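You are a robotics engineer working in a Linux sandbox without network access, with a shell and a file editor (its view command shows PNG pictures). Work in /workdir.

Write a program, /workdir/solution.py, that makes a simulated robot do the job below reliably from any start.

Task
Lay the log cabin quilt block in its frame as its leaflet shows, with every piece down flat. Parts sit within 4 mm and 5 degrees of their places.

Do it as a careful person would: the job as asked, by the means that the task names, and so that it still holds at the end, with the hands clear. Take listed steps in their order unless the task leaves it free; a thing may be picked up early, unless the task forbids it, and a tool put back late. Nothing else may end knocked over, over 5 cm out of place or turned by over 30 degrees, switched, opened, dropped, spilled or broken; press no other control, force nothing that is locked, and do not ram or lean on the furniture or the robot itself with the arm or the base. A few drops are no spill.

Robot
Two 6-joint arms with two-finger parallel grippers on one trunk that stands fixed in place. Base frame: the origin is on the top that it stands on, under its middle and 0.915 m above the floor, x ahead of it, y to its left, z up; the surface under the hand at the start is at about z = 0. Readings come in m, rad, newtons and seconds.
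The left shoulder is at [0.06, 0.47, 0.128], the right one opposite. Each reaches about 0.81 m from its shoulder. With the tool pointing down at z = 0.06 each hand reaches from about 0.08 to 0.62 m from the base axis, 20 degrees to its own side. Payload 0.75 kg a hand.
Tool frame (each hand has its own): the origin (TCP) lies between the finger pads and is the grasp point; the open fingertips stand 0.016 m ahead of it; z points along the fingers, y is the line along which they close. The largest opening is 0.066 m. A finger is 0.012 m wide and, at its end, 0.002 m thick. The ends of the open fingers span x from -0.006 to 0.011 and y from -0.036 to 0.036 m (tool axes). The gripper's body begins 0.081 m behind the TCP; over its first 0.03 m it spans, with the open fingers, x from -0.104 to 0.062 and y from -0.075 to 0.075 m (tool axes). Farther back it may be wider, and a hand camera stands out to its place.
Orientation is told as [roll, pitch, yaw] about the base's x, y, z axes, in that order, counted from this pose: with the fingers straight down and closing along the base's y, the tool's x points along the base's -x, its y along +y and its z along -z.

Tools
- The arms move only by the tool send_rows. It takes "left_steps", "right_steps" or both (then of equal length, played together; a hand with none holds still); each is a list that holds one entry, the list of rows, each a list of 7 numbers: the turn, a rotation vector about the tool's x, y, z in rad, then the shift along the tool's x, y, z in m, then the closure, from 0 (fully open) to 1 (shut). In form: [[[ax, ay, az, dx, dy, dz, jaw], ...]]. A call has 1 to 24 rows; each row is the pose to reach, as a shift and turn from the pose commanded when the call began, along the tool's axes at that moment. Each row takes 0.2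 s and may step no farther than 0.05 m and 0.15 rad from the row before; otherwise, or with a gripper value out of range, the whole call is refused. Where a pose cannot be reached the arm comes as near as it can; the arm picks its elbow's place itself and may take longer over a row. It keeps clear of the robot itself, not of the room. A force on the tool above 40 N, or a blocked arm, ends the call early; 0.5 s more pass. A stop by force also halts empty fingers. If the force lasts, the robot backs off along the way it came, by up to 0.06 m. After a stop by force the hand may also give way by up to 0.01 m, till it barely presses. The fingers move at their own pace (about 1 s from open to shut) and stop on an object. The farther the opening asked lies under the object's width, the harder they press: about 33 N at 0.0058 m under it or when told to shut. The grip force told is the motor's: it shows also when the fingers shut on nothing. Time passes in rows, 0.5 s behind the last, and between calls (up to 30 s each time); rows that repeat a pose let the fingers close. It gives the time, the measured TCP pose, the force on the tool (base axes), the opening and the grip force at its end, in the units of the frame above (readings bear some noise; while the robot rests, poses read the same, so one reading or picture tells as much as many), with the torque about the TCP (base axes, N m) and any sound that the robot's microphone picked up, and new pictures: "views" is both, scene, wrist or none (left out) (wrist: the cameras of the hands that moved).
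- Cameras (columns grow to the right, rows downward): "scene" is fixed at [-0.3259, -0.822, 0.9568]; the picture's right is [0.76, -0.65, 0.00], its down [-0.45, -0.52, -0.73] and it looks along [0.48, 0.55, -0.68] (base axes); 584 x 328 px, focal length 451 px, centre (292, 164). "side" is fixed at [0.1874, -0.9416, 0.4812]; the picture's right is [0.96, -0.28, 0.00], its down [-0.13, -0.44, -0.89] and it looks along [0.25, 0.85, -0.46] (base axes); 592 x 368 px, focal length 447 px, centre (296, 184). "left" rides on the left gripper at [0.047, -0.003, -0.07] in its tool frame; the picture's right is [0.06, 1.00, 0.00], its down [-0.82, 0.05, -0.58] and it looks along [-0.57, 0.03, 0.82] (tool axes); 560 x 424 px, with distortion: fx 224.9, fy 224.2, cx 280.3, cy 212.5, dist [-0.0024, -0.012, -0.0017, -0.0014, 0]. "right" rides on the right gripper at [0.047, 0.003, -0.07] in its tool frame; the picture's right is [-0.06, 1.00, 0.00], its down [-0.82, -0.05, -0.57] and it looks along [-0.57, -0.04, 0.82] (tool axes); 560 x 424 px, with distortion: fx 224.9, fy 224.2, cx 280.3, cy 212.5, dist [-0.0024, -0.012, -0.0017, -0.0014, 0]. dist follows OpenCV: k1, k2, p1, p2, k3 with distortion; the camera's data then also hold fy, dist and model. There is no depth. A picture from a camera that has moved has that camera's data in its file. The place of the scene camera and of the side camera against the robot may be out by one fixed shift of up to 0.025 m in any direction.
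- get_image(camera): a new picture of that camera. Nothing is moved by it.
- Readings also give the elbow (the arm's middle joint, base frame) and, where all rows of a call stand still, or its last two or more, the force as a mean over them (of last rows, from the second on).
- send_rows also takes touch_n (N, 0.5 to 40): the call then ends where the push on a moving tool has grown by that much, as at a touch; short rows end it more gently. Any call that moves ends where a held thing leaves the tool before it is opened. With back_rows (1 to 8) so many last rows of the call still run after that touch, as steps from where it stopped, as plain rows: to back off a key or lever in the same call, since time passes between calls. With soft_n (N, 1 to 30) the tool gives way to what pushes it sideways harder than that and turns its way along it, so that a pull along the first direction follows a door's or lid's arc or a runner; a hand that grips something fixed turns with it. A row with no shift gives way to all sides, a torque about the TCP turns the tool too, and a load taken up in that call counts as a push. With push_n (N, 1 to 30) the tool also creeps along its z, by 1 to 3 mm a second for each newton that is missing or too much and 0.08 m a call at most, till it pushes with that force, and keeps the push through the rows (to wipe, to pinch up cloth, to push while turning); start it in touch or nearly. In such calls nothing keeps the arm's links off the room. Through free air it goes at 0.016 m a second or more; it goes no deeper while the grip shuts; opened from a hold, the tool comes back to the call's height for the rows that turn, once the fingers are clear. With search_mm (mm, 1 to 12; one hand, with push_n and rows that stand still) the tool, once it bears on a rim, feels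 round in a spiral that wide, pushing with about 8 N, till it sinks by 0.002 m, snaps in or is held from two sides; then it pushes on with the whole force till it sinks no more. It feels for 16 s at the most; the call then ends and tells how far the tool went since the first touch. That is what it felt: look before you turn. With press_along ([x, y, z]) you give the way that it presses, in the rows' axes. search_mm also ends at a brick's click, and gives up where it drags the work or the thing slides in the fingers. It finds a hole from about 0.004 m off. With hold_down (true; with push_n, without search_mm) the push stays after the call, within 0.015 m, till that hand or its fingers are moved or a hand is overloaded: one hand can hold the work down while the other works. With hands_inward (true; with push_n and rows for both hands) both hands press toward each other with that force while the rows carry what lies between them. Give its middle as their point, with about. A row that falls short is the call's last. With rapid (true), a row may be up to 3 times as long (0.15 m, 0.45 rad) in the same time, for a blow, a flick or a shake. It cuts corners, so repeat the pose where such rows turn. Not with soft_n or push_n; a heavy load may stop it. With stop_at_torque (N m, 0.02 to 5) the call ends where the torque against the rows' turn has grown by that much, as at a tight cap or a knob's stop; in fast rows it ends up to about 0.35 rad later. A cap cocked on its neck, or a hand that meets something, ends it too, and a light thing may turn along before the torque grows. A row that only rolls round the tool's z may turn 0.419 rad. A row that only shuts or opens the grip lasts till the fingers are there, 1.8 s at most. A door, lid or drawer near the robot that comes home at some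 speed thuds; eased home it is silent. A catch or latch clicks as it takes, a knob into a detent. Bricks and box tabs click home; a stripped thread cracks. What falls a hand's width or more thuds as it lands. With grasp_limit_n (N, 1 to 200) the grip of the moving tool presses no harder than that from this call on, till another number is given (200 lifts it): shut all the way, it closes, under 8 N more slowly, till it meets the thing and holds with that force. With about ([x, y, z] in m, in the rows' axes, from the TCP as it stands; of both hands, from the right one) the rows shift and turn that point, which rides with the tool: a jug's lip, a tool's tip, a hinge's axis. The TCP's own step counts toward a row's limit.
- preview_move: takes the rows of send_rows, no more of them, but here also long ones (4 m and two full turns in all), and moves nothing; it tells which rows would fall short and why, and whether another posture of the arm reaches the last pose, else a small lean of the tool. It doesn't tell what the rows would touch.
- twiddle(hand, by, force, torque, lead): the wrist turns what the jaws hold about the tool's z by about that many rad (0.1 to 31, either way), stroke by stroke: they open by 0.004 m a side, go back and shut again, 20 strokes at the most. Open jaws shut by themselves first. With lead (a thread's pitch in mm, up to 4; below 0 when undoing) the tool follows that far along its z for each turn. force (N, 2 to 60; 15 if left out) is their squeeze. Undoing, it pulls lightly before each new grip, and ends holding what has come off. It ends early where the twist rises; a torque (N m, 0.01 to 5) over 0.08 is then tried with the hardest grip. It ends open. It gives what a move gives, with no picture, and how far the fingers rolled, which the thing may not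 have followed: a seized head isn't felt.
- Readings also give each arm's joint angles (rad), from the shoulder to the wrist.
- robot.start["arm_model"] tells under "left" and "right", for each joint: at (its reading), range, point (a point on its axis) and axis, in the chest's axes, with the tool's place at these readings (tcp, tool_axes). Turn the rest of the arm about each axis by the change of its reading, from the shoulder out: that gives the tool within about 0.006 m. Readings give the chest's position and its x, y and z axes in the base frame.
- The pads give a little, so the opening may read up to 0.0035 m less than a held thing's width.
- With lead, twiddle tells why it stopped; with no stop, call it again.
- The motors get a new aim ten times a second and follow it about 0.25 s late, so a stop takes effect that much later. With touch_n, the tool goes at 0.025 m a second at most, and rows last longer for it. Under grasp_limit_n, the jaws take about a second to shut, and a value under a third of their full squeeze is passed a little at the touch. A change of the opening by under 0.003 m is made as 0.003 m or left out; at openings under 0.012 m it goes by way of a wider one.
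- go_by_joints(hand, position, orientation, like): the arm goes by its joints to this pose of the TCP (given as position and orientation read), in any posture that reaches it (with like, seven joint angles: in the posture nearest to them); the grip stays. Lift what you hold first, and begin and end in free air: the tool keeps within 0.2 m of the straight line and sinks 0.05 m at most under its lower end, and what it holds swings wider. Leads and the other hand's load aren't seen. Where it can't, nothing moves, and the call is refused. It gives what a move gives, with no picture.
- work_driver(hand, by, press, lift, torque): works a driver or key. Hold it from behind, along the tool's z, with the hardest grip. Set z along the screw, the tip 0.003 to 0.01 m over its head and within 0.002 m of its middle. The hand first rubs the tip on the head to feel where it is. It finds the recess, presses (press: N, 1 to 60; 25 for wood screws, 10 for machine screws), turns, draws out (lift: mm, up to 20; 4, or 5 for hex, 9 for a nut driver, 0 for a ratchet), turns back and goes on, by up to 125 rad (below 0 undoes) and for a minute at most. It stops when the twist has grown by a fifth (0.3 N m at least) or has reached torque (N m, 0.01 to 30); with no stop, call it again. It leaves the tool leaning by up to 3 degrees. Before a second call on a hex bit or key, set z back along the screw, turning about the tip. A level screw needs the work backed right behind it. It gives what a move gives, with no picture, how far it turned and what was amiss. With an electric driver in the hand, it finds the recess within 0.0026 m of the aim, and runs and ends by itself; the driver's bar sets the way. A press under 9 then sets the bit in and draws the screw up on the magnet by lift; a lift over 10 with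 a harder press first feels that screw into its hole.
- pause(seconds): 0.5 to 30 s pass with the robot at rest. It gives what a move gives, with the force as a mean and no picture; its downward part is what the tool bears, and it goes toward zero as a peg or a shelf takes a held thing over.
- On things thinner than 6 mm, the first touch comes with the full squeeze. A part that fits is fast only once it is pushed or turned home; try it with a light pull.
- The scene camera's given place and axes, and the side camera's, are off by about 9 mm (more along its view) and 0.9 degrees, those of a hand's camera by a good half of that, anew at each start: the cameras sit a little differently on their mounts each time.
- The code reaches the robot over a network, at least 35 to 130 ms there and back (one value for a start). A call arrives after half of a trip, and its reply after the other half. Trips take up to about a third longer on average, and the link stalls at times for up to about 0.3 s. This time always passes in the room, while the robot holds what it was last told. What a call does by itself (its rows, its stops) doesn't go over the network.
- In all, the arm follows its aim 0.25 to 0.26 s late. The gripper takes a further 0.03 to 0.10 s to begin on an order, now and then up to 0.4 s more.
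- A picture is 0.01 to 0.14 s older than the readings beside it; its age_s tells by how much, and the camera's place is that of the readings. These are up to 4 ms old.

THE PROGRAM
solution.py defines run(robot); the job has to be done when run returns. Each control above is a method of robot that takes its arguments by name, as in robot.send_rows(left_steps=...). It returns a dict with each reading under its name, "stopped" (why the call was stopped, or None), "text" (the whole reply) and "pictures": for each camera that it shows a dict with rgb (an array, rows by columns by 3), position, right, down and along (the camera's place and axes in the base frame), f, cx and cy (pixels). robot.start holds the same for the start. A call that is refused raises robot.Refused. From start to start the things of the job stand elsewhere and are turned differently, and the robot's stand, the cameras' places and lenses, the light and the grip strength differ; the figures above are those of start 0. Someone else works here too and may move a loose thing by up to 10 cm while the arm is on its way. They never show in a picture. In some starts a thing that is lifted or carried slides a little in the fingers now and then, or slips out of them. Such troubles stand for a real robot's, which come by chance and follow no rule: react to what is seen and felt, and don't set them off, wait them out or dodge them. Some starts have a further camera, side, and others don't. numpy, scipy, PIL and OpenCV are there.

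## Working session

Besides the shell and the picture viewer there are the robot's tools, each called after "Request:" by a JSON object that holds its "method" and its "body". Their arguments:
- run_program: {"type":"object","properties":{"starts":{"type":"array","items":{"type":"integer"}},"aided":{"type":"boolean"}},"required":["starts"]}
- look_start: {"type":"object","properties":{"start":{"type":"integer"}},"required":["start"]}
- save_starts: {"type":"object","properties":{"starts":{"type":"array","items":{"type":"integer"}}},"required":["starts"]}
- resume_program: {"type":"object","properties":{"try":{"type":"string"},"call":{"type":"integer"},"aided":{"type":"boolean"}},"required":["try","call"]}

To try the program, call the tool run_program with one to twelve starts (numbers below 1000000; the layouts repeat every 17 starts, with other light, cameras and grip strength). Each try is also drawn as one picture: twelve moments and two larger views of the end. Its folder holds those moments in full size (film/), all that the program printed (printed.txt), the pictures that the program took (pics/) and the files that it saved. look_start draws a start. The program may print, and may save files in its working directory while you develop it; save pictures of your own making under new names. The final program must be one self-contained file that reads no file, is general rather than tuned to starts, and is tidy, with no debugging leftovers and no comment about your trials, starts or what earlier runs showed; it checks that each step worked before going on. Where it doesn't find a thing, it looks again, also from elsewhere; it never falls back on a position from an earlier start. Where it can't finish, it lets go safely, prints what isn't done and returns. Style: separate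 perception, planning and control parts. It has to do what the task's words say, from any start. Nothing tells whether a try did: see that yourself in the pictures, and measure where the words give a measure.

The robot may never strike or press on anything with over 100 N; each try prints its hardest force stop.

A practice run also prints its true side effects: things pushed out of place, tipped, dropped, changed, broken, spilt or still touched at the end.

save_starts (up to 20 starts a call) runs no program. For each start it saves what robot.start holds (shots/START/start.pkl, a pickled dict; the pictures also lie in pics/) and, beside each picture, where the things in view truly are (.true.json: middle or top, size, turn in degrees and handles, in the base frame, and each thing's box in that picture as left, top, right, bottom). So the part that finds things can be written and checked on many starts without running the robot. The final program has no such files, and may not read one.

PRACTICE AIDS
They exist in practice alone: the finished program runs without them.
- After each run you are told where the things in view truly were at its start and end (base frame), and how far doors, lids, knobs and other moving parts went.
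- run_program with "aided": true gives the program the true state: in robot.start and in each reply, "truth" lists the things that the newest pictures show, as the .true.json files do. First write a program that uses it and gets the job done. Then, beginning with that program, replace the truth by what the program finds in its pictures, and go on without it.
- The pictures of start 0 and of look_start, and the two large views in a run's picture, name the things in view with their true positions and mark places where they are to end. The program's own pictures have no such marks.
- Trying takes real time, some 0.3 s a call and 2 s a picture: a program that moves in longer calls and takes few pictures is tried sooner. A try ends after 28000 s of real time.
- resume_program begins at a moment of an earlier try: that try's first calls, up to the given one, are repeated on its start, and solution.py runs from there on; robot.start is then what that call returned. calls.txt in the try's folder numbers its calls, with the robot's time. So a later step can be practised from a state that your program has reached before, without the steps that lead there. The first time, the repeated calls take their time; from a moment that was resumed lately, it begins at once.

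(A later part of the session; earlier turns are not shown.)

```bash
cd /workdir && cat src/3_scene.py src/4_control.py
```

```text
class HandCamera:
    """Turns the robot's replies into pictures, once it knows how it sits on the hand."""

    def __init__(self, start, calibration):
        self.calibration, self.side = calibration, calibration.chain.side
        data = start['pictures'][self.side]
        axes = Rotation.from_matrix(np.c_[data['right'], data['down'], data['along']]).as_matrix()
        self.mount = inv(read_tool(start, self.side) @ Calibration.PADS) @ pose(data['position'], axes)
        self.white = table_white(data['rgb'])

    def picture(self, reply):
        picture = Picture(reply['pictures'][self.side], self.white, self.calibration,
                          self.calibration.chain.angles_in(reply), self.mount)
        picture.hide_fingers(reply[self.side + '_opening'])
        return picture

    def calibrate(self, replies):
        self.white = np.median([table_white(reply['pictures'][self.side]['rgb']) for reply in replies], axis=0)
        views = [(self.picture(reply), reply[self.side + '_opening']) for reply in replies]
        mount, share = calibrate_mount(views, self.mount)
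        if share > 0.7:
            self.mount = mount
        return share > 0.7


class TopView:
    """What a picture shows, laid out as seen from straight above, for matching outlines."""

    def __init__(self, picture, step):
        self.picture, self.step = picture, step
        eye, ahead = picture.camera[:3, 3], picture.camera[:3, 2]
        axis = self._axis(max(0.3, 1.1 * eye[2]))
        self.grid = eye[:2] + eye[2] * ahead[:2] + np.dstack(np.meshgrid(axis, axis, indexing='ij'))

    def _axis(self, radius):
        return np.arange(-(radius // self.step), radius // self.step + 1) * self.step

    def layer(self, image, height):
        return sample(image, self.picture.project(np.dstack([self.grid, np.full(self.grid.shape[:2], height)])))

    def matches(self, terms, radius, period, count):
        """The best (score, position, yaw) for a sum of terms (layer, stencil(x, y), weight)."""
        x, y = np.meshgrid(self._axis(radius), self._axis(radius), indexing='ij')
        yaws = np.arange(-period / 2, period / 2, 5 * DEG)
        scores = np.zeros((len(yaws),) + self.grid.shape[:2], np.float32)
        for score, cos, sin in zip(scores, np.cos(yaws), np.sin(yaws)):
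            for layer, stencil, weight in terms:
                kernel = np.float32(stencil(abs(cos * x + sin * y), abs(cos * y - sin * x)))
                score += cv2.filter2D(layer, -1, weight * kernel / kernel.sum(), borderType=cv2.BORDER_CONSTANT)
        best = scores.max(0)
        peaks = np.argwhere((best == cv2.dilate(best, np.ones((9, 9)))) & (best > 0.25))
        return [(best[row, column], self.grid[row, column], yaws[scores[:, row, column].argmax()])
                for row, column in sorted(peaks, key=lambda peak: -best[tuple(peak)])[:count]]


def frame_candidates(picture):
    """Poses at which a square of dark rim shows, the camera being a little higher or lower."""
    def band(inner, outer):
        return lambda x, y: (inner <= np.maximum(x, y)) & (np.maximum(x, y) < outer)

    view, eye, found = TopView(picture, 4 * MM), picture.camera[:3, 3], []
    for scale in (0.93, 1, 1.07):
        rim, wood = (view.layer(picture.likeness(material) * picture.clear, eye[2] - scale * (eye[2] - RIM_TOP))
                     for material in ('rim', 'wood'))
        terms = [(rim, band(OPENING, OUTSIDE), 1), (rim, band(OUTSIDE + 6 * MM, OUTSIDE + 20 * MM), -0.5),
                 (rim, band(OPENING - 20 * MM, OPENING - 6 * MM), -0.5), (wood, band(0, OPENING), 0.3)]
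        found += [(score, level((*eye[:2] + (position - eye[:2]) / scale, 0), yaw))
                  for score, position, yaw in view.matches(terms, 0.19, np.pi / 2, 1)]
    return [placement for _, placement in sorted(found, key=lambda match: -match[0])]


def piece_candidates(picture, piece, base, bodies):
    """Poses at which the piece's colour fills its outline, if it lies at the height base."""
    unexplained = picture.clear.copy()
    for body in bodies:
        if body.boxes[0].material == piece.colour:
            cv2.fillPoly(unexplained, [np.int32(picture.outline(body))], 0)
    if (picture.likeness(piece.colour) * unexplained).sum() < 80:
        return []
    view = TopView(picture, 3 * MM)
    length, width, height = piece.size
    levels = (base + 0.2 * height, base + height)
    clear = np.minimum(*(view.layer(unexplained, z) for z in levels))
    filled = np.minimum(*(view.layer(picture.likeness(piece.colour), z) for z in levels)) * clear

    def inside(x, y, margin=0.0):
        return (x < length / 2 + margin) & (y < width / 2 + margin)

    around = filled + 0.3 * (1 - clear)
    terms = [(1.5 * filled - 0.5 * clear, inside, 1),
             (around, lambda x, y: inside(x, y, 12 * MM) & (y > width / 2 + 3 * MM), -0.5),
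             (around, lambda x, y: inside(x, y, 12 * MM) & (x > length / 2 + 3 * MM) & (y < width / 2), -0.5)]
    return [level((*position, base + height / 2), yaw)
            for _, position, yaw in view.matches(terms, length / 2 + 25 * MM, np.pi, 3)]


class Scene:
    """Where the frame and the pieces are.  Each picture refines that and the arms' calibration."""

    NEARBY = 0.08       # how far a calibration's remainder holds

    def __init__(self, calibrations):
        self.frame = Frame()
        self.pieces = [Piece(entry) for entry in PATTERN]
        self.held = None
        self.belief = Belief([*calibrations, self.frame, *self.pieces])
        for calibration in calibrations:
            self.belief.loosen({calibration: np.diag(Calibration.SPREAD)})
        self._viewpoints = {}

    def bodies(self):
        return [body for body in [self.frame] + self.pieces if body.pose is not None and body is not self.held]

    def on_frame(self):
        return [body for body in self.bodies() if body.on_frame]

    def unsettle(self, body, own):
        self.belief.unsettle(body, own, self.on_frame() if body is self.frame else ())

    def put(self, piece, placement, own, witness):
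        """Notes the piece at a new pose, which a picture or an arm tells within a spread."""
        self.belief.put(piece, placement, own, witness)
        piece.on_frame = (self.frame.pose is not None and
                          abs(apply(inv(self.frame.pose), placement[:3, 3])[:2]).max() < OUTSIDE)

    def forget_around(self, tool):
        for piece in self.pieces:
            if piece in self.bodies() and not piece.on_frame and norm(difference(piece.pose, tool)[:2]) < 0.2:
                piece.lose()

    def enter(self, picture):
        """Lets the calibration's remainder fade with the way from that camera's last picture."""
        calibration = picture.calibration
        step = difference(picture.tool, self._viewpoints.get(calibration, picture.tool))
        self._viewpoints[calibration] = picture.tool
        kept = np.ones(Calibration.UNKNOWNS)
        kept[Calibration.REMAINDER] = 0.95 * np.exp(-(norm(step[:3]) + 0.1 * norm(step[3:])) / self.NEARBY)
        calibration.estimate = calibration.estimate * kept
        self.belief.fade(calibration, kept)
        self.belief.loosen({calibration: np.diag(np.sqrt(1 - kept ** 2) * Calibration.SPREAD)})
        picture.place()

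    def follow_frame(self, picture, *unsettled, anew=False):
        """Aligns the frame and what rests on it, but for the unsettled pieces, with the picture.
        Tells whether they are there: anew the picture has to prove that, else only not to gainsay it."""
        group = [body for body in self.on_frame() if body not in unsettled]
        fit = Fit(self.belief, picture, self.bodies(), group).search(*group).refine()
        support = fit.support(*group)
        length, share = (500, 0.75) if anew else (120, 0.5)
        return fit.conclude(support.length > length and support.edges > share) or (support.length < 180 and not anew)

    def _fit_alone(self, picture, piece, guess, own):
        """Aligns the piece's edges with the picture, leaving all else as it is."""
        bodies = [body for body in self.bodies() if body is not piece] + [piece]
        return Fit(Belief([piece]).put(piece, guess, own), picture, bodies, [piece]).search(piece).refine()

    def _follow_print(self, picture, piece):
        """Aligns the piece by its print, if that shows near by, and then by its edges."""
        placement = piece.print.locate(picture, piece.pose) if piece.print else None
        if placement is not None:
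            self._fit_alone(picture, piece, placement, piece.freedom(0.6, 0.4, 0.8, 1.2))
        return placement is not None

    def follow_piece(self, picture, piece):
        """Aligns the piece with the picture, and tells whether it is about where it was."""
        if self._follow_print(picture, piece):
            self.put(piece, piece.pose, piece.freedom(0.5, 0.3, 0.7, 0.7), picture)
            return True
        fit = Fit(self.belief, picture, self.bodies(), [piece]).search(piece).refine()
        return fit.conclude(fit.support(piece).confirms(ends=1, share=0.6))

    def follow_held(self, picture, grip):
        """The held piece's pose in the tool frame, or None if it is not about where grip says."""
        piece = self.held
        piece.pose = picture.tool @ grip
        if not self._follow_print(picture, piece):
            fit = self._fit_alone(picture, piece, piece.pose, piece.freedom(1, 0.7, 2, 2))
            if not fit.support(piece).confirms(ends=1, share=0.6):
                return None
        picture.hide_piece(piece)
        return inv(picture.tool) @ piece.pose

    def shows(self, picture, piece):
        """Whether the piece's top is in view and has its colour."""
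        pixels = picture.project(apply(piece.pose, (np.mgrid[-0.4:0.4:9j, -0.3:0.3:3j, 0.5:1].reshape(3, -1).T
                                                    * piece.size)))
        bodies = self.bodies()
        mine = faces_seen(picture, bodies, pixels) == face_label(bodies.index(piece), piece.colour, 2, 1)
        pixels = pixels[mine & (sample(picture.clear, pixels) > 0.99)]
        return len(pixels) > 3 and sample(picture.likeness(piece.colour), pixels).mean() > 0.4

    def highest(self):
        return max([RIM_TOP] + [apply(piece.pose, piece.points())[:, 2].max()
                                for piece in self.bodies() if piece is not self.frame])

    def clearance(self, points, but=None):
        """How far the points keep from the table and from the bodies."""
        return min([points[:, 2].min()] +
                   [(abs(apply(inv(body.pose), points) - box.centre) - box.half).max(1).min()
                    for body in self.bodies() if body is not but for box in body.boxes])

    def clutter(self, picture, points):
        """The share of the points at which the picture shows a piece's colour, but the model no piece."""
        pixels = picture.project(points)
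        free = (faces_seen(picture, self.bodies(), pixels) < 0) * sample(picture.clear * picture.tinted, pixels)
        colours = {piece.colour for piece in self.pieces if not piece.laid}
        return np.mean(free * np.max([sample(picture.likeness(colour), pixels) for colour in colours], axis=0))

    def find_frame(self, picture):
        """Looks for the frame all over the picture; what rests on it goes along."""
        frame = self.frame
        before = {body: body.pose for body in self.on_frame()}
        last = before.get(frame, pose())
        for candidate in frame_candidates(picture):
            frame.pose = level(candidate[:3, 3], yaw_of(last) + wrap(yaw_of(candidate) - yaw_of(last), np.pi / 2))
            for body in before:
                body.pose = frame.pose @ inv(last) @ before[body]
            self.unsettle(frame, spread(8, 0, 0, 3))
            if self.follow_frame(picture, anew=True):
                return True
        frame.pose = None
        for body in before:
            body.pose = before[body]
        return False

    def _find(self, picture, piece, guesses, own, ends, share):
        """Notes the piece at the possible pose that fits best from the guesses, if that is confirmed."""
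        fits = []
        for guess in guesses:
            support = self._fit_alone(picture, piece, guess, own).support(piece)
            if support.confirms(ends, share) and -4 * MM < self.room_below(piece) < TRAY_LIP + 4 * MM:
                fits.append((support.merit - 0.05 * abs(np.sin(2 * tilt_of(piece.pose))), piece.pose))
        piece.pose = None
        if fits:
            self.put(piece, max(fits, key=itemgetter(0))[1], own / 2, picture)
        return bool(fits)

    def room_below(self, piece):
        return self.clearance(apply(piece.pose, piece.points(25)), but=piece)

    def _candidates(self, picture, piece, bases):
        piece.pose, piece.print, piece.on_side = None, None, False
        return [candidate for base in bases for candidate in piece_candidates(picture, piece, base, self.bodies())
                if WORK_DEPTH[0] < candidate[0, 3] < WORK_DEPTH[1]]

    def find_on_tray(self, picture, piece, ends):
        """Looks all over the picture for the piece, lying flat on a tray."""
        guesses = self._candidates(picture, piece, [TRAY_FLOOR])
        return self._find(picture, piece, guesses, piece.freedom(6, 5, 6, 0), ends, share=0.8)

    def find_missing(self, picture):
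        """Looks for all that are missing.  What may be a part of a missing longer log is only a trace."""
        missing = set()
        for piece in self.pieces:
            if piece.pose is None:
                if piece.tumbles or not self.find_on_tray(picture, piece, ends=2):
                    missing.add(piece.colour)
                elif piece.colour in missing:
                    piece.lose()

    def find_anyhow(self, picture, piece, ends, share):
        """Looks all over the picture for the piece, leaning or, if it may have rolled, on any face."""
        rolls = np.pi / 8 * (np.arange(8) if piece.tumbles else np.arange(-1, 2))
        guesses = [candidate @ spin(z=yaw) @ spin(x=roll)
                   for candidate in self._candidates(picture, piece, np.array([5, 18, 31, 44]) * MM)
                   for yaw in np.arange(0, np.pi, piece.period) for roll in rolls]
        if not self._find(picture, piece, guesses, spread(5, 6, 9, 4), ends, share):
            return False
        quarters = max(range(4), key=lambda count: (piece.pose @ spin(x=count * np.pi / 2))[2, 2])
        piece.pose, piece.on_side = piece.pose @ spin(x=quarters * np.pi / 2), quarters % 2 == 1
        return True

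    def find_closely(self, picture, piece):
        """Looks for the piece in a picture from near by."""
        if self.find_on_tray(picture, piece, ends=1) and self.recognise(picture, piece):
            return True
        found = self.find_anyhow(picture, piece, ends=1, share=0.8)
        if found:
            self.recognise(picture, piece)
        return found

    def recognise(self, picture, piece):
        """Gets to know the face of the piece that is up, and tells whether that is its top."""
        if piece.tumbles:
            upright = piece.pose @ shift(z=(piece.size[2] - piece.shape[2]) / 2)
            for yaw in np.arange(0, 2 * np.pi, piece.top.period):
                placement = piece.top.locate(picture, upright @ spin(z=yaw))
                if placement is not None:
                    piece.pose, piece.print, piece.on_side, piece.tumbles = placement, piece.top, False, 0
                    break
        piece.print = piece.print or Print(picture, piece)
        if not piece.tumbles:
            piece.top = piece.print
        return not piece.tumbles


# ======================================================================================
# Control
# ======================================================================================

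class Arm:
    """Moves one hand to true poses.

    Each soft joint only moves once its command leads it by enough to overcome weight and
    friction, so the rows carry that lead.  The last row of a move leads by the weight alone, so
    that the joints do not creep on.
    """

    WIDEST = 0.066
    FAST, SLOW, GENTLE = 28 * MM, 12 * MM, 3 * MM       # mean way per row
    TURN_PER_METRE = 3.2                                # a row's turn per way

    def __init__(self, robot, side):
        self.robot, self.side = robot, side
        self.chain = Chain(robot.start, side)
        self.calibration = Calibration(self.chain)
        self.reply = robot.start
        self.command = None                 # the pose last sent; unknown at first and after a stop
        self.closure = 0.0
        self.learnt = np.zeros((2, 6))      # additions to the leads, backward and forward

    @property
    def angles(self):
        return self.chain.angles_in(self.reply)

    @property
    def tool(self):
        return self.calibration.tool(self.angles)

    @property
    def opening(self):
        return self.reply[self.side + '_opening']

    def _command_for(self, angles, directions):
        """The pose to send for these angles, the joints moving backward (-1), forward (1) or not."""
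        reach = norm((self.chain.forward(angles)[0][:3, 3] - self.chain.shoulder)[:2])
        backward, forward = self.learnt + 1e-3 * np.array([[-3, -1.5 - 87 * reach, -13, -2.5, -4, -3],
                                                           [3, 9.5 - 29 * reach, 0.5, 2.5, 5, 3]])
        return self.chain.forward(angles + (backward + forward + directions * (forward - backward)) / 2)[0]

    def _path(self, goals, pace):
        """Poses a row apart, easing into and out of each goal."""
        path = [self.tool]
        for goal in goals:
            first = path[-1]
            step = difference(goal, first)
            rows = int(np.ceil(max(norm(step[:3]), norm(step[3:]) / self.TURN_PER_METRE) / pace)) + 1
            path += [displaced(first, step * (1 - np.cos(np.pi * row / rows)) / 2) for row in range(1, rows + 1)]
        return path[1:]

    def _follow(self, goals, pace):
        """Goes through the poses.  Gives the joints' last directions and their misses."""
        angles = [self.angles]
        for tool in self._path(goals, pace):
            angles.append(self.calibration.angles_for(tool, angles[-1]))
        changes = np.diff(angles, axis=0)
        directions = np.sign(changes) * (abs(changes) > 1e-4)
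        commands = [self._command_for(*row) for row in zip(angles, np.vstack([directions[0], directions]))]
        self._send(commands + [commands[-1], self._command_for(angles[-1], 0)])
        return directions[-1], angles[-1] - self.angles

    def _send(self, commands):
        poses = [self.command]
        for command in commands:
            first = poses[-1]
            step = difference(command, first)
            parts = int(max(norm(step[:3]) / 0.049, norm(step[3:]) / 0.147)) + 1
            poses += [displaced(first, step * (part + 1) / parts) for part in range(parts)]
        for batch in np.array_split(poses[1:], np.ceil((len(poses) - 1) / 24)):
            self._rows([[*turn_of(step), *step[:3, 3]] for step in inv(self.command) @ batch])
            self.command = batch[-1]

    def _rows(self, rows):
        rows = [[*map(float, row), self.closure] for row in rows]
        self._call(self.robot.send_rows, views='none', **{self.side + '_steps': [rows]})

    def _call(self, control, **arguments):
        try:
            self.reply = control(**arguments)
            trouble = self.reply['stopped'] or ('out of reach' if 'out of reach' in self.reply['text'] else None)
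        except self.robot.Refused as refusal:
            trouble = refusal
        if trouble:
            self.command = None
            raise (OutOfReach if trouble == 'out of reach' else Mishap)(f'the {self.side} arm stopped: {trouble}')

    def move(self, *goals, pace=FAST, within=None):
        """Goes through the poses; in free air, within tells how near to settle at the last."""
        directions, misses = self._follow(goals, pace)
        for _ in range(4 if within else 0):
            for row, direction in enumerate((-1, 1)):
                self.learnt[row] += 0.15 * misses * (directions == direction)
            self.learnt = np.clip(self.learnt, -6e-3, 6e-3)
            miss = difference(goals[-1], self.tool)
            if max(abs(miss[:3]).max(), 0.1 * abs(miss[3:]).max()) < within:
                break
            directions, misses = self._follow(goals[-1:], self.GENTLE)

    def regain(self, rise, yaws):
        """Rises to free air and levels the hand by the joints, within a range of yaws.  After that
        the command is known."""
        if rise > 10 * MM:
            self.command = self._command_for(self.angles, 0)
            self._follow([self.chain.drawn_in(shift(z=rise) @ self.tool)], self.SLOW)
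        reading = read_tool(self.reply, self.side)
        yaw = float(np.clip(yaw_of(reading @ FINGERS_DOWN), *yaws))
        goal = self.chain.drawn_in(level(reading[:3, 3] + (0, 0, 10 * MM), yaw) @ FINGERS_DOWN)
        self._call(self.robot.go_by_joints, hand=self.side, position=goal[:3, 3].tolist(),
                   orientation=[0.0, 0.0, yaw], like=list(self.reply[self.side + '_joint angles']))
        self.command = goal

    def set_fingers(self, opening, wait=True):
        """Sets the opening at once, or else during the next move."""
        self.closure = float(np.clip(1 - opening / self.WIDEST, 0, 1))
        if wait:
            self._rows([np.zeros(6)])

    def photograph(self):
        """The last readings together with a new picture."""
        return {**self.reply, 'pictures': self.robot.get_image(camera=self.side)['pictures']}
```

```bash
cd /workdir && sed -n 1,320p src/5_planning.py
```

```text
# ======================================================================================
# Planning
# ======================================================================================

CLEAR_HEIGHT = 62 * MM      # what travels stays above this at least
FARTHEST_GRIP = 0.40        # farther ahead the hand would meet what stands behind the work
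NEAREST_VIEW = 0.155        # nearer, the hand's camera would meet the robot
NEAREST_LEAN = 0.28         # nearer, a hand that leans outward folds its arm up
SHALLOW_GRIP = 5.4 * MM     # so deep the fingers reach down a log beside a wall
DRAG = 10 * MM              # this makes room for a finger beside a piece
STEEPEST_GRIP = 25 * DEG    # a hand that leans more would meet the piece's neighbours
LOOKOUTS = ((0.17, 0.05), (0.28, 0.06), (0.16, 0.22), (0.29, 0.22), (0.32, 0.4), (0.19, 0.42))     # ahead, aside
ATTEMPTS = 8                # per step


class Unfinished(Exception):
    """The job cannot be completed."""


class FrameLost(Mishap):
    """The frame has to be looked for from higher up."""


class BadGrip(Mishap):
    """The held piece has to be put down and taken anew."""


def flip_toward(aim, yaw, period):
    """The turn by whole periods that brings the yaw nearest to the aim."""
    return spin(z=period * np.round((aim - yaw) / period))


# The middle's offset along the seat, the wider gap to the outer wall, the height of the higher
# end's underside, and how far that lies above the other's.
Misfit = namedtuple('Misfit', 'along gap height slant')


class Seat:
    """Where a piece lies once all before it are pushed outward, and the walls around it.

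    Its x points to the end that goes in first, the one with the higher wall; side tells which way
    along its y the outer wall is, and is 0 for the hearth.
    """

    def __init__(self, piece, walls):
        """walls maps (axis, sign) to the distance and top of the free space's wall; it is updated."""
        self.size = length, width, height = piece.size
        self.period = piece.period
        along = int(abs(piece.place[0, 0]) < 0.5)
        across, side = 1 - along, int(np.sign(piece.place[1 - along, 3]))
        end = max((1, -1), key=lambda sign: walls[along, sign][1])
        self.first_wall, self.last_wall = walls[along, end][1], walls[along, -end][1]
        self.outer_wall = walls[across, side or 1][1]
        self.slack = walls[along, 1][0] + walls[along, -1][0] - length
        centre = np.array([(walls[axis, 1][0] - walls[axis, -1][0]) / 2 for axis in (0, 1)])
        if side:
            centre[across] = side * (walls[across, side][0] - width / 2)
            walls[across, side] = (walls[across, side][0] - width, FLOOR + height)
        self.pose = level((*centre, 0), along * np.pi / 2 + (end < 0) * np.pi)
        self.side = side * np.sign(self.pose[across, 1])

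    def at(self, along, outward, first_end, last_end):
        """A pose in the frame's axes: off the seat's middle, its ends' undersides at these heights."""
        return (self.pose @ shift(along, outward * self.side, (first_end + last_end) / 2)
                @ spin(y=np.arcsin((last_end - first_end) / self.size[0])) @ shift(z=self.size[2] / 2))

    def lowest(self, depth):
        """How low the piece's underside can go before fingers that hold it so deep meet the wall."""
        return max(FLOOR + 1 * MM, self.outer_wall + 2.2 * MM + depth - self.size[2])

    def way_in(self, lowest):
        """The poses that lead from above the seat to between its walls, and last down to the lowest.

        A log dips one end in, well clear of the walls, and slides up to that end's wall; that
        brings the other end clear, so it can go down level.  The hearth goes straight down.
        """
        within = max(lowest, self.last_wall - 5 * MM)
        if not self.side:
            return [self.at(0, 0, height, height) for height in (self.first_wall + 3 * MM, within, lowest)]
        first, last = self.first_wall - 4.5 * MM, self.last_wall + 3.5 * MM
        back, ahead, inward = self.slack / 2 - 4.5 * MM, 3 * MM - self.slack / 2, -4 * MM
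        return [self.at(back, inward, first + 9.5 * MM, last + 9.5 * MM), self.at(back, inward, first, last),
                self.at(ahead, inward, first, last), self.at(ahead, inward, within, within),
                self.at(ahead, inward, lowest, lowest)]

    def misfit(self, placement):
        """How a piece at a pose in the frame's axes is off the seat."""
        placement = inv(self.pose) @ placement
        ends = apply(placement @ flip_toward(0, yaw_of(placement), self.period),
                     np.array([(1, 0, -1), (-1, 0, -1)]) * self.size / 2)
        gaps = -ends[:, 1] * self.side if self.side else abs(ends[:, 1])
        return Misfit(abs(ends[:, 0].mean()), gaps.max(), ends[:, 2].max(), np.ptp(ends[:, 2]))

    def holds(self, placement):
        """Whether a piece at that pose in the frame's axes is laid."""
        misfit = self.misfit(placement)
        return (misfit.height < FLOOR + 3 * MM and misfit.along < self.slack / 2 + 1.5 * MM
                and misfit.gap < (1.5 if self.side else 3) * MM)


Grasp = namedtuple('Grasp', 'tool opening depth')


def finger_room(opening):
    """Points that fill the lower part of both fingers, in the tool frame."""
    up, along, out, side = np.meshgrid(np.arange(0, 41, 5) * MM, (0, 0.5, 1), (0, 0.5, 1), (1, -1))
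    return np.stack([-4.75 * MM - 0.37 * up + along * (9.5 * MM + 0.57 * up),
                     side * (opening / 2 + out * (3.1 * MM + 0.43 * up)), FINGERTIP - up], -1).reshape(-1, 3)


def grasp_for(scene, piece, pictures):
    """The grasp that is as deep, as near the middle and as wide open as the neighbours allow, both
    the known ones and those that only the pictures show."""
    length, width, height = piece.size
    placement = piece.pose @ flip_toward(yaw_of(pictures[-1].tool @ FINGERS_DOWN), yaw_of(piece.pose), piece.period)
    drawn_back = np.clip(min(0, FARTHEST_GRIP - placement[0, 3]) * placement[0, 0], -length / 4, length / 4)
    others = [along for along in np.linspace(-0.35, 0.35, 11) * (length - 10 * MM)
              if apply(placement, (along, 0, 0))[0] < FARTHEST_GRIP]
    righting = unit(np.cross(placement[2, :3], (0, 0, -1))) * max(0, tilt_of(placement) - STEEPEST_GRIP)
    depths, plays = (min(11 * MM, 0.6 * height), 6 * MM), (8 * MM, 5 * MM, 3 * MM)
    if piece.snags:         # something unknown, such as a tray's lip, is close by
        depths, plays = [SHALLOW_GRIP], [3.5 * MM]
    options = []
    for along in [drawn_back] + others:
        for depth in depths:
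            for play in plays:
                tool = placement @ pose((along, 0, 0), turn(righting)) @ shift(z=height / 2 + FINGERTIP - depth)
                tool = tool @ FINGERS_DOWN
                opening = min(width + 2 * play, Arm.WIDEST)
                fingers = apply(tool, finger_room(opening))
                room = min(scene.clearance(fingers), 2.5 * MM)
                doubt = max(scene.clutter(picture, fingers) for picture in pictures)
                merit = 10 * room + depth + play - 0.2 * abs(along - drawn_back) - ramp(doubt, 0.03, 0.12) / 25
                options.append((merit, Grasp(tool, opening, depth)))
    return max(options, key=itemgetter(0))[1]


class Hand:
    """An arm with its camera."""

    def __init__(self, robot, side):
        self.arm = Arm(robot, side)
        self.camera = HandCamera(robot.start, self.arm.calibration)
        self.outward = 1 if side == 'left' else -1
        self.easy_yaw = -30 * DEG * self.outward
        self.home = self.station(0.2, 0.22) if side == 'left' else self.station(0.24, 0.37)
        self.parked = False

    def station(self, ahead, aside, height=0.3):
        return self.arm.chain.drawn_in(shift(ahead, aside * self.outward, height) @ FINGERS_DOWN)

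    def easiest(self, piece, placement, grip=FINGERS_DOWN):
        """The turn of the piece into itself that spares the wrist, for a pose and a grip."""
        return flip_toward(self.easy_yaw, yaw_of(placement @ inv(grip) @ FINGERS_DOWN), piece.period)

    def reaches(self, piece, placement):
        """Whether it can carry the piece to above that pose."""
        return self.arm.chain.reaches(shift(*placement[:2, 3], CLEAR_HEIGHT + piece.size[2] + 8 * MM) @ FINGERS_DOWN)


class Job:
    JOLT = spread(0.8, 0, 0, 0.4)       # how far the loose frame slides at a touch

    def __init__(self, robot):
        self.left, self.right = self.hands = Hand(robot, 'left'), Hand(robot, 'right')
        self.scene = Scene([hand.arm.calibration for hand in self.hands])
        walls = {(axis, sign): (OPENING, RIM_TOP) for axis in (0, 1) for sign in (1, -1)}
        self.seats = {piece: Seat(piece, walls) for piece in self.scene.pieces}
        self.active = self.right    # the hand that moved last
        self.holder = None          # the hand that holds scene.held
        self.grip = None            # that piece's pose in its tool frame
        self.origin = None          # where it was taken from
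        self.flip = None            # and which way round it is to be put down

    # ---- getting about ----

    def rise(self, hand, tool):
        """How far the hand has to rise from a pose to pass over the work with what it holds."""
        lowest = tool[2, 3] - FINGERTIP - 10 * MM
        if hand is self.holder:
            lowest = apply(tool @ self.grip, self.scene.held.points())[:, 2].min()
        return max(0, max(CLEAR_HEIGHT, self.scene.highest() + 7 * MM) - lowest)

    def aloft(self, hand, tool):
        return hand.arm.chain.drawn_in(shift(z=self.rise(hand, tool)) @ tool)

    def travel(self, hand, goal):
        """Goes up, over and down to the goal, the other hand having made way."""
        for other in self.hands:
            if other is not hand:
                self.park(other)
        self.active, hand.parked = hand, False
        self._fly(hand, goal)

    def _fly(self, hand, goal):
        low = [tool for tool in (hand.arm.tool, goal) if self.rise(hand, tool) > 4 * MM]
        hand.arm.move(*(self.aloft(hand, tool) for tool in low), goal)

    def park(self, hand):
        if not hand.parked:
            self._fly(hand, hand.home)
            hand.parked = True

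    # ---- looking ----

    def picture(self, hand):
        """A new picture.  If the hand holds a piece, it also tells how the piece sits."""
        picture = hand.camera.picture(hand.arm.photograph())
        self.scene.enter(picture)
        if hand is self.holder:
            self.check_hold()
            grip = self.scene.follow_held(picture, self.grip)
            if grip is None:
                raise BadGrip(f'the {self.scene.held.name} is not seen in the fingers')
            self.grip = grip
        return picture

    def see_frame(self, picture, *unsettled):
        scene = self.scene
        if not scene.follow_frame(picture, *unsettled):
            scene.unsettle(scene.frame, spread(5, 0, 0, 2))
            if not scene.follow_frame(picture, *unsettled, anew=True):
                raise FrameLost('the frame is not where it was')

    def see_piece(self, hand, piece, own):
        """Looks at a piece that may have shifted by a spread.  Gives the picture."""
        scene, picture = self.scene, self.picture(hand)
        if piece.on_frame:
            self.see_frame(picture, piece)
        scene.unsettle(piece, own)
        if not scene.follow_piece(picture, piece):
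            piece.lose()
            raise Mishap(f'the {piece.name} is not where it was')
        scene.recognise(picture, piece)
        return picture

    def find_frame(self, hand):
        for ahead, aside in ((0.19, 0.05), (0.28, 0.12), (0.19, 0.22), (0.3, 0.3)):
            self.travel(hand, hand.station(ahead, aside, 0.25))
            if self.scene.find_frame(self.picture(hand)):
                return
        raise Unfinished('the frame is not to be found')

    def calibrate(self, hand):
        for aside in (0.05, 0.2, 0.3):
            hand.arm.set_fingers(25 * MM, wait=False)
            self.travel(hand, hand.station(0.19, aside, 0.25))
            narrow = hand.arm.photograph()
            hand.arm.set_fingers(Arm.WIDEST)
            if hand.camera.calibrate([narrow, hand.arm.photograph()]):
                return
        raise Unfinished(f'the {hand.arm.side} camera does not show the fingers')

    def survey(self, hand):
        """Gets to know the hand's camera, the frame and the pieces on the hand's own tray."""
        self.calibrate(hand)
        self.find_frame(hand)
        self.park(hand)
        self.scene.find_missing(self.picture(hand))

    def hover(self, hand, piece, placement):
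        """Goes to where all of the piece shows, if it lies at that pose."""
        length, _, height = piece.size
        over = level(placement[:3, 3], yaw_of(placement @ hand.easiest(piece, placement)))
        view = over @ shift(-max(0, length / 2 - 25 * MM), 0, height / 2 + 66 * MM) @ FINGERS_DOWN
        self.travel(hand, self.aloft(hand, shift(x=min(0, FARTHEST_GRIP - view[0, 3])) @ view))

    def spot(self, hand, piece):
        """Whether the piece shows from where the hand is; what is doubtful gets a closer look."""
        scene, picture = self.scene, self.picture(hand)
        scene.find_missing(picture)
        if piece.pose is None and scene.find_anyhow(picture, piece, ends=0, share=0.6):
            glimpse, piece.pose = piece.pose, None
            if hand.reaches(piece, glimpse):
                self.hover(hand, piece, glimpse)
                picture = self.picture(hand)
                if piece.on_frame:
                    self.see_frame(picture)
                scene.find_closely(picture, piece)
        return piece.pose is not None

    def search(self, piece):
        """Looks over the table, first where the piece was last, until it is found."""
        near = [hand for hand in self.hands if piece.trace is not None and hand.reaches(piece, piece.trace)]
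        for hand in sorted(self.hands, key=lambda hand: (hand not in near, hand is not self.active)):
            stations = [hand.home] + [hand.station(*place, 0.22) for place in LOOKOUTS]
            if hand in near:
                ahead, aside = piece.trace[:2, 3] * (1, hand.outward)
                stations.insert(0, hand.station(np.clip(ahead - 0.03, 0.16, 0.34), aside, 0.18))
            for station in stations:
                hand.arm.set_fingers(Arm.WIDEST, wait=False)
                self.travel(hand, station)
                if self.spot(hand, piece):
                    return
        raise Unfinished(f'the {piece.name} is not to be found')

    # ---- taking and putting ----

    def seat_of(self, piece):
        return self.scene.frame.pose @ self.seats[piece].pose

    def free_place(self, hand, piece):
        """The outermost place on the hand's tray that is known to be free, if there is one."""
        places = [each.footing for each in self.scene.pieces
                  if each.footing is not None and (each.laid or each is piece) and hand.reaches(piece, each.footing)]
        return max(places, key=lambda place: place[1, 3] * hand.outward, default=None)

    def can_go_on(self, hand, piece):
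        """Whether the hand gets to where the piece goes next, and not far across, where it is unsteady."""
        if piece.overturned:
            return self.free_place(hand, piece) is not None
        seat = self.seat_of(piece)
        return hand.reaches(piece, seat) and seat[1, 3] * hand.outward > -0.05

    def hand_for(self, piece):
        able = [hand for hand in (self.right, self.left) if hand.reaches(piece, piece.pose)]
        if not able:
            raise Unfinished(f'the {piece.name} is out of reach')
```

```bash
cd /workdir && sed -n 320,620p src/5_planning.py
```

```text
            raise Unfinished(f'the {piece.name} is out of reach')
        return max(able, key=lambda hand: self.can_go_on(hand, piece))

    def drag_free(self, hand, piece):
        """Presses the shut fingers on the piece and drags it sideways, off what it lies against:
        toward the frame if there is room, and the next time the other way."""
        arm, scene, (_, width, height) = hand.arm, self.scene, piece.size
        arm.set_fingers(0, wait=False)
        self.hover(hand, piece, piece.pose)
        placement = piece.pose @ hand.easiest(piece, piece.pose)
        side = np.copysign(1, apply(inv(placement), scene.frame.pose[:3, 3])[1])
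        room = scene.clearance(apply(placement @ shift(y=side * DRAG, z=height / 2), piece.points(25)), but=piece)
        if (room > 0) != piece.snags % 2:
            side = -side
        start = placement @ shift(y=-side * width / 5, z=height / 2 + FINGERTIP)
        arm.move(start @ shift(z=10 * MM) @ FINGERS_DOWN, within=1.5 * MM)
        arm.move(*(start @ shift(y=side * way, z=-4 * MM) @ FINGERS_DOWN for way in (0, DRAG)), pace=Arm.GENTLE)
        arm.move(shift(z=10 * MM) @ arm.tool, pace=Arm.GENTLE)
        piece.pose = shift(*placement[:3, 1] * side * DRAG * 0.7) @ piece.pose
        scene.unsettle(piece, piece.freedom(2, 4, 0, 0))

    def pick(self, hand, piece):
        arm, scene = hand.arm, self.scene
        too_low = piece.pose[2, 3] + piece.size[2] / 2 < TRAY_LIP + 3.5 * MM     # to be taken above a tray's lip
        if too_low and piece.snags and norm(difference(piece.pose, self.origin)[:2]) < 2 * DRAG:
            self.drag_free(hand, piece)
        arm.set_fingers(piece.size[1] + 16 * MM, wait=False)
        self.hover(hand, piece, piece.pose)
        pictures = [self.see_piece(hand, piece, piece.freedom(2, 2, 0.5, 0))]
        grasp = grasp_for(scene, piece, pictures)
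        arm.move(grasp.tool @ shift(z=-grasp.depth - 10 * MM))
        pictures.append(self.see_piece(hand, piece, piece.freedom(0.5, 0.5, 0, 0)))
        grasp = grasp_for(scene, piece, pictures)
        if abs(arm.opening - grasp.opening) > 3 * MM:
            arm.set_fingers(grasp.opening)
        arm.move(grasp.tool @ shift(z=-grasp.depth - 4 * MM), grasp.tool, pace=Arm.SLOW, within=1 * MM)
        if piece.on_frame:
            scene.unsettle(scene.frame, self.JOLT / 2)
        self.origin = piece.pose
        if piece.footing is None:
            piece.footing = level(piece.pose[:3, 3] - (0, 0, piece.size[2] / 2), wrap(yaw_of(piece.pose), np.pi))
        piece.snags += 1
        self.take(hand, piece)
        piece.snags = 0
        arm.move(self.aloft(hand, arm.tool), pace=Arm.SLOW)
        self.check_hold()

    def take(self, hand, piece):
        """Shuts the fingers on the piece, which brings it into their middle and square to them."""
        grip = inv(hand.arm.tool) @ piece.pose
        side = grip[:3, abs(grip[1, :2]).argmax()]
        self.grip = displaced(grip, np.r_[0, -grip[1, 3], 0, np.cross(side, (0, np.sign(side[1]), 0))])
        self.holder, self.scene.held = hand, piece
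        piece.on_frame = False
        hand.arm.set_fingers(piece.size[1] - 7 * MM)
        self.check_hold()

    def holds(self):
        return -4.5 * MM < self.holder.arm.opening - self.scene.held.size[1] < 2 * MM

    def check_hold(self):
        if not self.holds():
            raise Mishap(f'the {self.scene.held.name} is not in the fingers')

    def let_go(self, base, play=6 * MM):
        """Opens the fingers, so that the piece settles on the height base."""
        arm, piece = self.holder.arm, self.scene.held
        placement = arm.tool @ self.grip
        self.scene.put(piece, level((*placement[:2, 3], base + piece.size[2] / 2), yaw_of(placement)),
                       piece.freedom(1.5, 1.5, 0, 0), arm)
        self.holder = self.scene.held = None
        arm.set_fingers(piece.size[1] + 2 * play)

    def give_up_hold(self, play):
        """Opens the fingers a little, not knowing where the piece will be found."""
        arm, piece = self.holder.arm, self.scene.held
        piece.pose = arm.tool @ self.grip
        piece.lose()
        self.holder = self.scene.held = None
        arm.set_fingers(arm.opening + 2 * play)

    def standing(self):
        """The held piece's pose over a place, the way round that it is held."""
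        piece = self.scene.held
        return shift(z=piece.size[2] / 2) @ flip_toward(0, yaw_of(inv(self.grip) @ FINGERS_DOWN), piece.period)

    def set_down(self):
        """Puts the held piece on a free place, or else back to where it was taken from."""
        hand, piece = self.holder, self.scene.held
        place = self.free_place(hand, piece)
        rest = self.origin if place is None else place @ self.standing()
        tool = shift(z=1 * MM) @ rest @ inv(self.grip)
        self.travel(hand, self.aloft(hand, tool))
        hand.arm.move(tool, pace=Arm.SLOW)
        self.let_go(rest[2, 3] - piece.size[2] / 2)

    def tool_for(self, placement):
        """The tool's pose that brings the held piece to a pose in the frame's axes."""
        return self.scene.frame.pose @ placement @ self.flip @ inv(self.grip)

    def line_up(self, hand, placement, within):
        """Brings the held piece from behind, where the frame shows best, to a pose above it."""
        self.flip = hand.easiest(self.scene.held, self.scene.frame.pose @ placement, self.grip)
        tool = self.tool_for(placement)
        behind = tool @ shift(x=60 * MM)
        behind[0, 3] = max(behind[0, 3], min(tool[0, 3], NEAREST_VIEW))
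        self.travel(hand, self.aloft(hand, behind))
        for _ in range(6):
            self.see_frame(self.picture(hand))
            miss = difference(self.tool_for(placement), hand.arm.tool)
            if max(abs(miss[:3]).max(), abs(miss[3:]).max() * self.scene.held.size[0] / 2) < within:
                return
            hand.arm.move(self.tool_for(placement), pace=Arm.SLOW, within=within * 0.6)
        raise Mishap(f'the {self.scene.held.name} does not line up')

    def way_in(self, piece):
        seat = self.seats[piece]
        return seat.way_in(seat.lowest(piece.size[2] / 2 - apply(inv(self.grip), (0, 0, FINGERTIP))[2]))

    def held_misfit(self, hand, piece):
        """Looks how the held piece is off its seat, after it may have touched the frame."""
        self.scene.unsettle(self.scene.frame, self.JOLT)
        self.see_frame(self.picture(hand))
        return self.seats[piece].misfit(inv(self.scene.frame.pose) @ hand.arm.tool @ self.grip)

    def ease(self, hand, piece, *placements):
        """Moves the held piece gently through poses in the frame's axes.  Gives its misfit."""
        hand.arm.move(*map(self.tool_for, placements), pace=Arm.GENTLE)
        misfit = self.held_misfit(hand, piece)
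        if misfit.height > self.seats[piece].misfit(placements[-1]).height + 3.5 * MM:
            raise Mishap(f'the {piece.name} does not go down')
        return misfit

    def push_out(self, hand, piece):
        """Lets the log settle, takes it by its very top, so that the fingers clear the outer wall,
        and slides it to that wall."""
        arm, seat = hand.arm, self.seats[piece]
        self.let_go(FLOOR, play=2 * MM)
        excess = FLOOR + piece.size[2] - apply(arm.tool, (0, 0, FINGERTIP))[2] - SHALLOW_GRIP
        if abs(excess) > 1.1 * MM:
            arm.move(shift(z=excess) @ arm.tool, pace=Arm.GENTLE)
        self.take(hand, piece)
        if self.held_misfit(hand, piece).slant > (2.6 if seat.last_wall == RIM_TOP else 4.5) * MM:
            raise Mishap(f'an end of the {piece.name} is caught on the wall')
        for push in (1.5 * MM, 2 * MM, 3 * MM):
            if self.ease(hand, piece, seat.at(0, push, FLOOR, FLOOR)).gap < 0.7 * MM:
                break

    def insert(self, hand, piece):
        """Lowers the held piece into its seat and lets go."""
        is_log = bool(self.seats[piece].side)
        self.line_up(hand, self.way_in(piece)[0], (2.5 if is_log else 1.3) * MM)
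        self.ease(hand, piece, *self.way_in(piece)[1:-1])
        hand.arm.move(self.tool_for(self.way_in(piece)[-1]), pace=Arm.GENTLE)
        if is_log:
            self.push_out(hand, piece)
        self.let_go(FLOOR)
        self.scene.unsettle(self.scene.frame, self.JOLT)

    def hand_on(self, hand, piece):
        """Rests the piece where both hands reach it: on the first log, or else beside the frame.  The
        second log would hardly show on the first, so it goes on the frame's floor."""
        frame, (first, second) = self.scene.frame, self.scene.pieces[:2]
        spots = [(-45 * MM, FLOOR)] * (piece is second) + [(5 * MM, FLOOR + first.size[2])] * first.laid
        spots.append((55 * MM, 0))
        for outward, base in spots:
            rest = self.seats[first].at(0, outward, base, base) @ shift(z=(piece.size[2] - first.shape[2]) / 2)
            if all(each.reaches(piece, frame.pose @ rest) for each in self.hands):
                self.line_up(hand, shift(z=20 * MM) @ rest, 3 * MM)
                hand.arm.move(self.tool_for(shift(z=5 * MM) @ rest), self.tool_for(shift(z=0.5 * MM) @ rest),
                              pace=2 * Arm.GENTLE)
                self.let_go(base)
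                self.scene.unsettle(frame, self.JOLT)
                return
        raise Unfinished(f'the {piece.name} cannot be handed on')

    def turn_over(self, hand, piece):
        """Stands the held piece on an edge and tips it outward onto its next face."""
        arm, out, (_, width, height) = hand.arm, hand.outward, piece.size
        place = self.free_place(hand, piece)
        edge = place @ shift(np.clip(NEAREST_LEAN - place[0, 3], 0, 25 * MM), -out * height / 2, -1.5 * MM)
        tipped = edge @ spin(x=-out * 50 * DEG) @ shift(y=-out * width / 2) @ self.standing()
        self.travel(hand, self.aloft(hand, tipped @ inv(self.grip)))
        self.picture(hand)
        tool = tipped @ inv(self.grip)
        arm.move(shift(z=10 * MM) @ tool, pace=Arm.SLOW, within=1.5 * MM)
        arm.move(tool, pace=Arm.GENTLE)
        self.give_up_hold(play=1.7 * MM)
        tool = shift(*place[:3, :3] @ (0, out * 18 * MM, 3 * MM)) @ tool
        arm.move(tool, tool @ shift(z=-50 * MM), pace=2 * Arm.GENTLE)

    def seated(self, piece):
        return (piece.on_frame and not piece.overturned
                and self.seats[piece].holds(inv(self.scene.frame.pose) @ piece.pose))

    def check(self, hand, piece):
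        """Looks whether the piece lies flat in its seat."""
        self.hover(hand, piece, piece.pose)
        picture = self.see_piece(hand, piece, piece.freedom(0.5, 0.5, 2, 2))
        if not self.seated(piece):
            raise Mishap(f'the {piece.name} does not sit well')
        flat = level((*piece.pose[:2, 3], FLOOR + piece.size[2] / 2), yaw_of(piece.pose))
        self.scene.put(piece, flat, piece.freedom(0.5, 0.4, 0, 0), picture)
        piece.laid = True

    # ---- the whole ----

    def lay(self, piece):
        """Takes the piece from wherever it is to its seat, by way of the other hand if need be."""
        for _ in range(9):
            if self.holder is None:
                if piece.pose is None:
                    self.search(piece)
                if self.seated(piece):
                    return self.check(self.active, piece)
                self.pick(self.hand_for(piece), piece)
            if not self.can_go_on(self.holder, piece):
                self.hand_on(self.holder, piece)
            elif piece.overturned:
                self.turn_over(self.holder, piece)
            else:
                self.insert(self.holder, piece)
                return self.check(self.active, piece)
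        raise Mishap(f'the {piece.name} does not get upright into a hand that reaches its seat')

    def recover(self, mishap):
        """Gets back to a state from which a step can begin."""
        for hand in self.hands:
            if hand.arm.command is None:
                hand.arm.regain(self.rise(hand, hand.arm.tool), hand.easy_yaw + np.array([-90, 90]) * DEG)
                self.scene.forget_around(hand.arm.tool)     # what it met may not be where it was seen
        if self.holder and not self.holds():
            self.give_up_hold(play=4 * MM)
        if self.holder and isinstance(mishap, (BadGrip, OutOfReach)):
            self.set_down()
        if isinstance(mishap, FrameLost):
            self.find_frame(self.active)

    def persist(self, step, *arguments):
        """Does a step, and does it again after each mishap."""
        mishap = None
        for _ in range(ATTEMPTS):
            try:
                self.recover(mishap)
                return step(*arguments)
            except Mishap as trouble:
                print(f'Mishap: {trouble}.')
                mishap = trouble
        raise Unfinished(mishap)

    def inspect(self):
        """Looks over the finished block until it has seen every piece in it."""
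        hand, unseen = self.right, self.scene.pieces
        hand.arm.set_fingers(Arm.WIDEST, wait=False)
        for back, aside in ((0.06, 0), (0.02, 0.05), (0.02, -0.05)):
            self.travel(hand, hand.arm.chain.drawn_in(self.scene.frame.pose @ shift(-back, aside, 0.22) @ FINGERS_DOWN))
            picture = self.picture(hand)
            self.see_frame(picture)
            unseen = [piece for piece in unseen if not (self.scene.shows(picture, piece) and self.seated(piece))]
            if not unseen:
                return
        for piece in unseen:
            piece.laid = False
        raise Unfinished('the last look does not show every piece in its seat')

    def work(self):
        for hand in (self.right, self.left):
            self.persist(self.survey, hand)
        for piece in self.scene.pieces:
            self.persist(self.lay, piece)
        self.persist(self.inspect)

    def leave(self):
        if self.holder:
            self.set_down()
        for hand in self.hands:
            self.park(hand)


def run(robot):
    job = Job(robot)
    try:
        job.work()
        print('The quilt block is laid.')
    except Unfinished as reason:
        missing = ', '.join(piece.name for piece in job.scene.pieces if not piece.laid)
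        print(f'Not done, as {reason}.  Not laid: {missing or "nothing"}.')
    try:
        job.persist(job.leave)
    except Unfinished as reason:
        print(f'The hands are not clear, as {reason}.')
```

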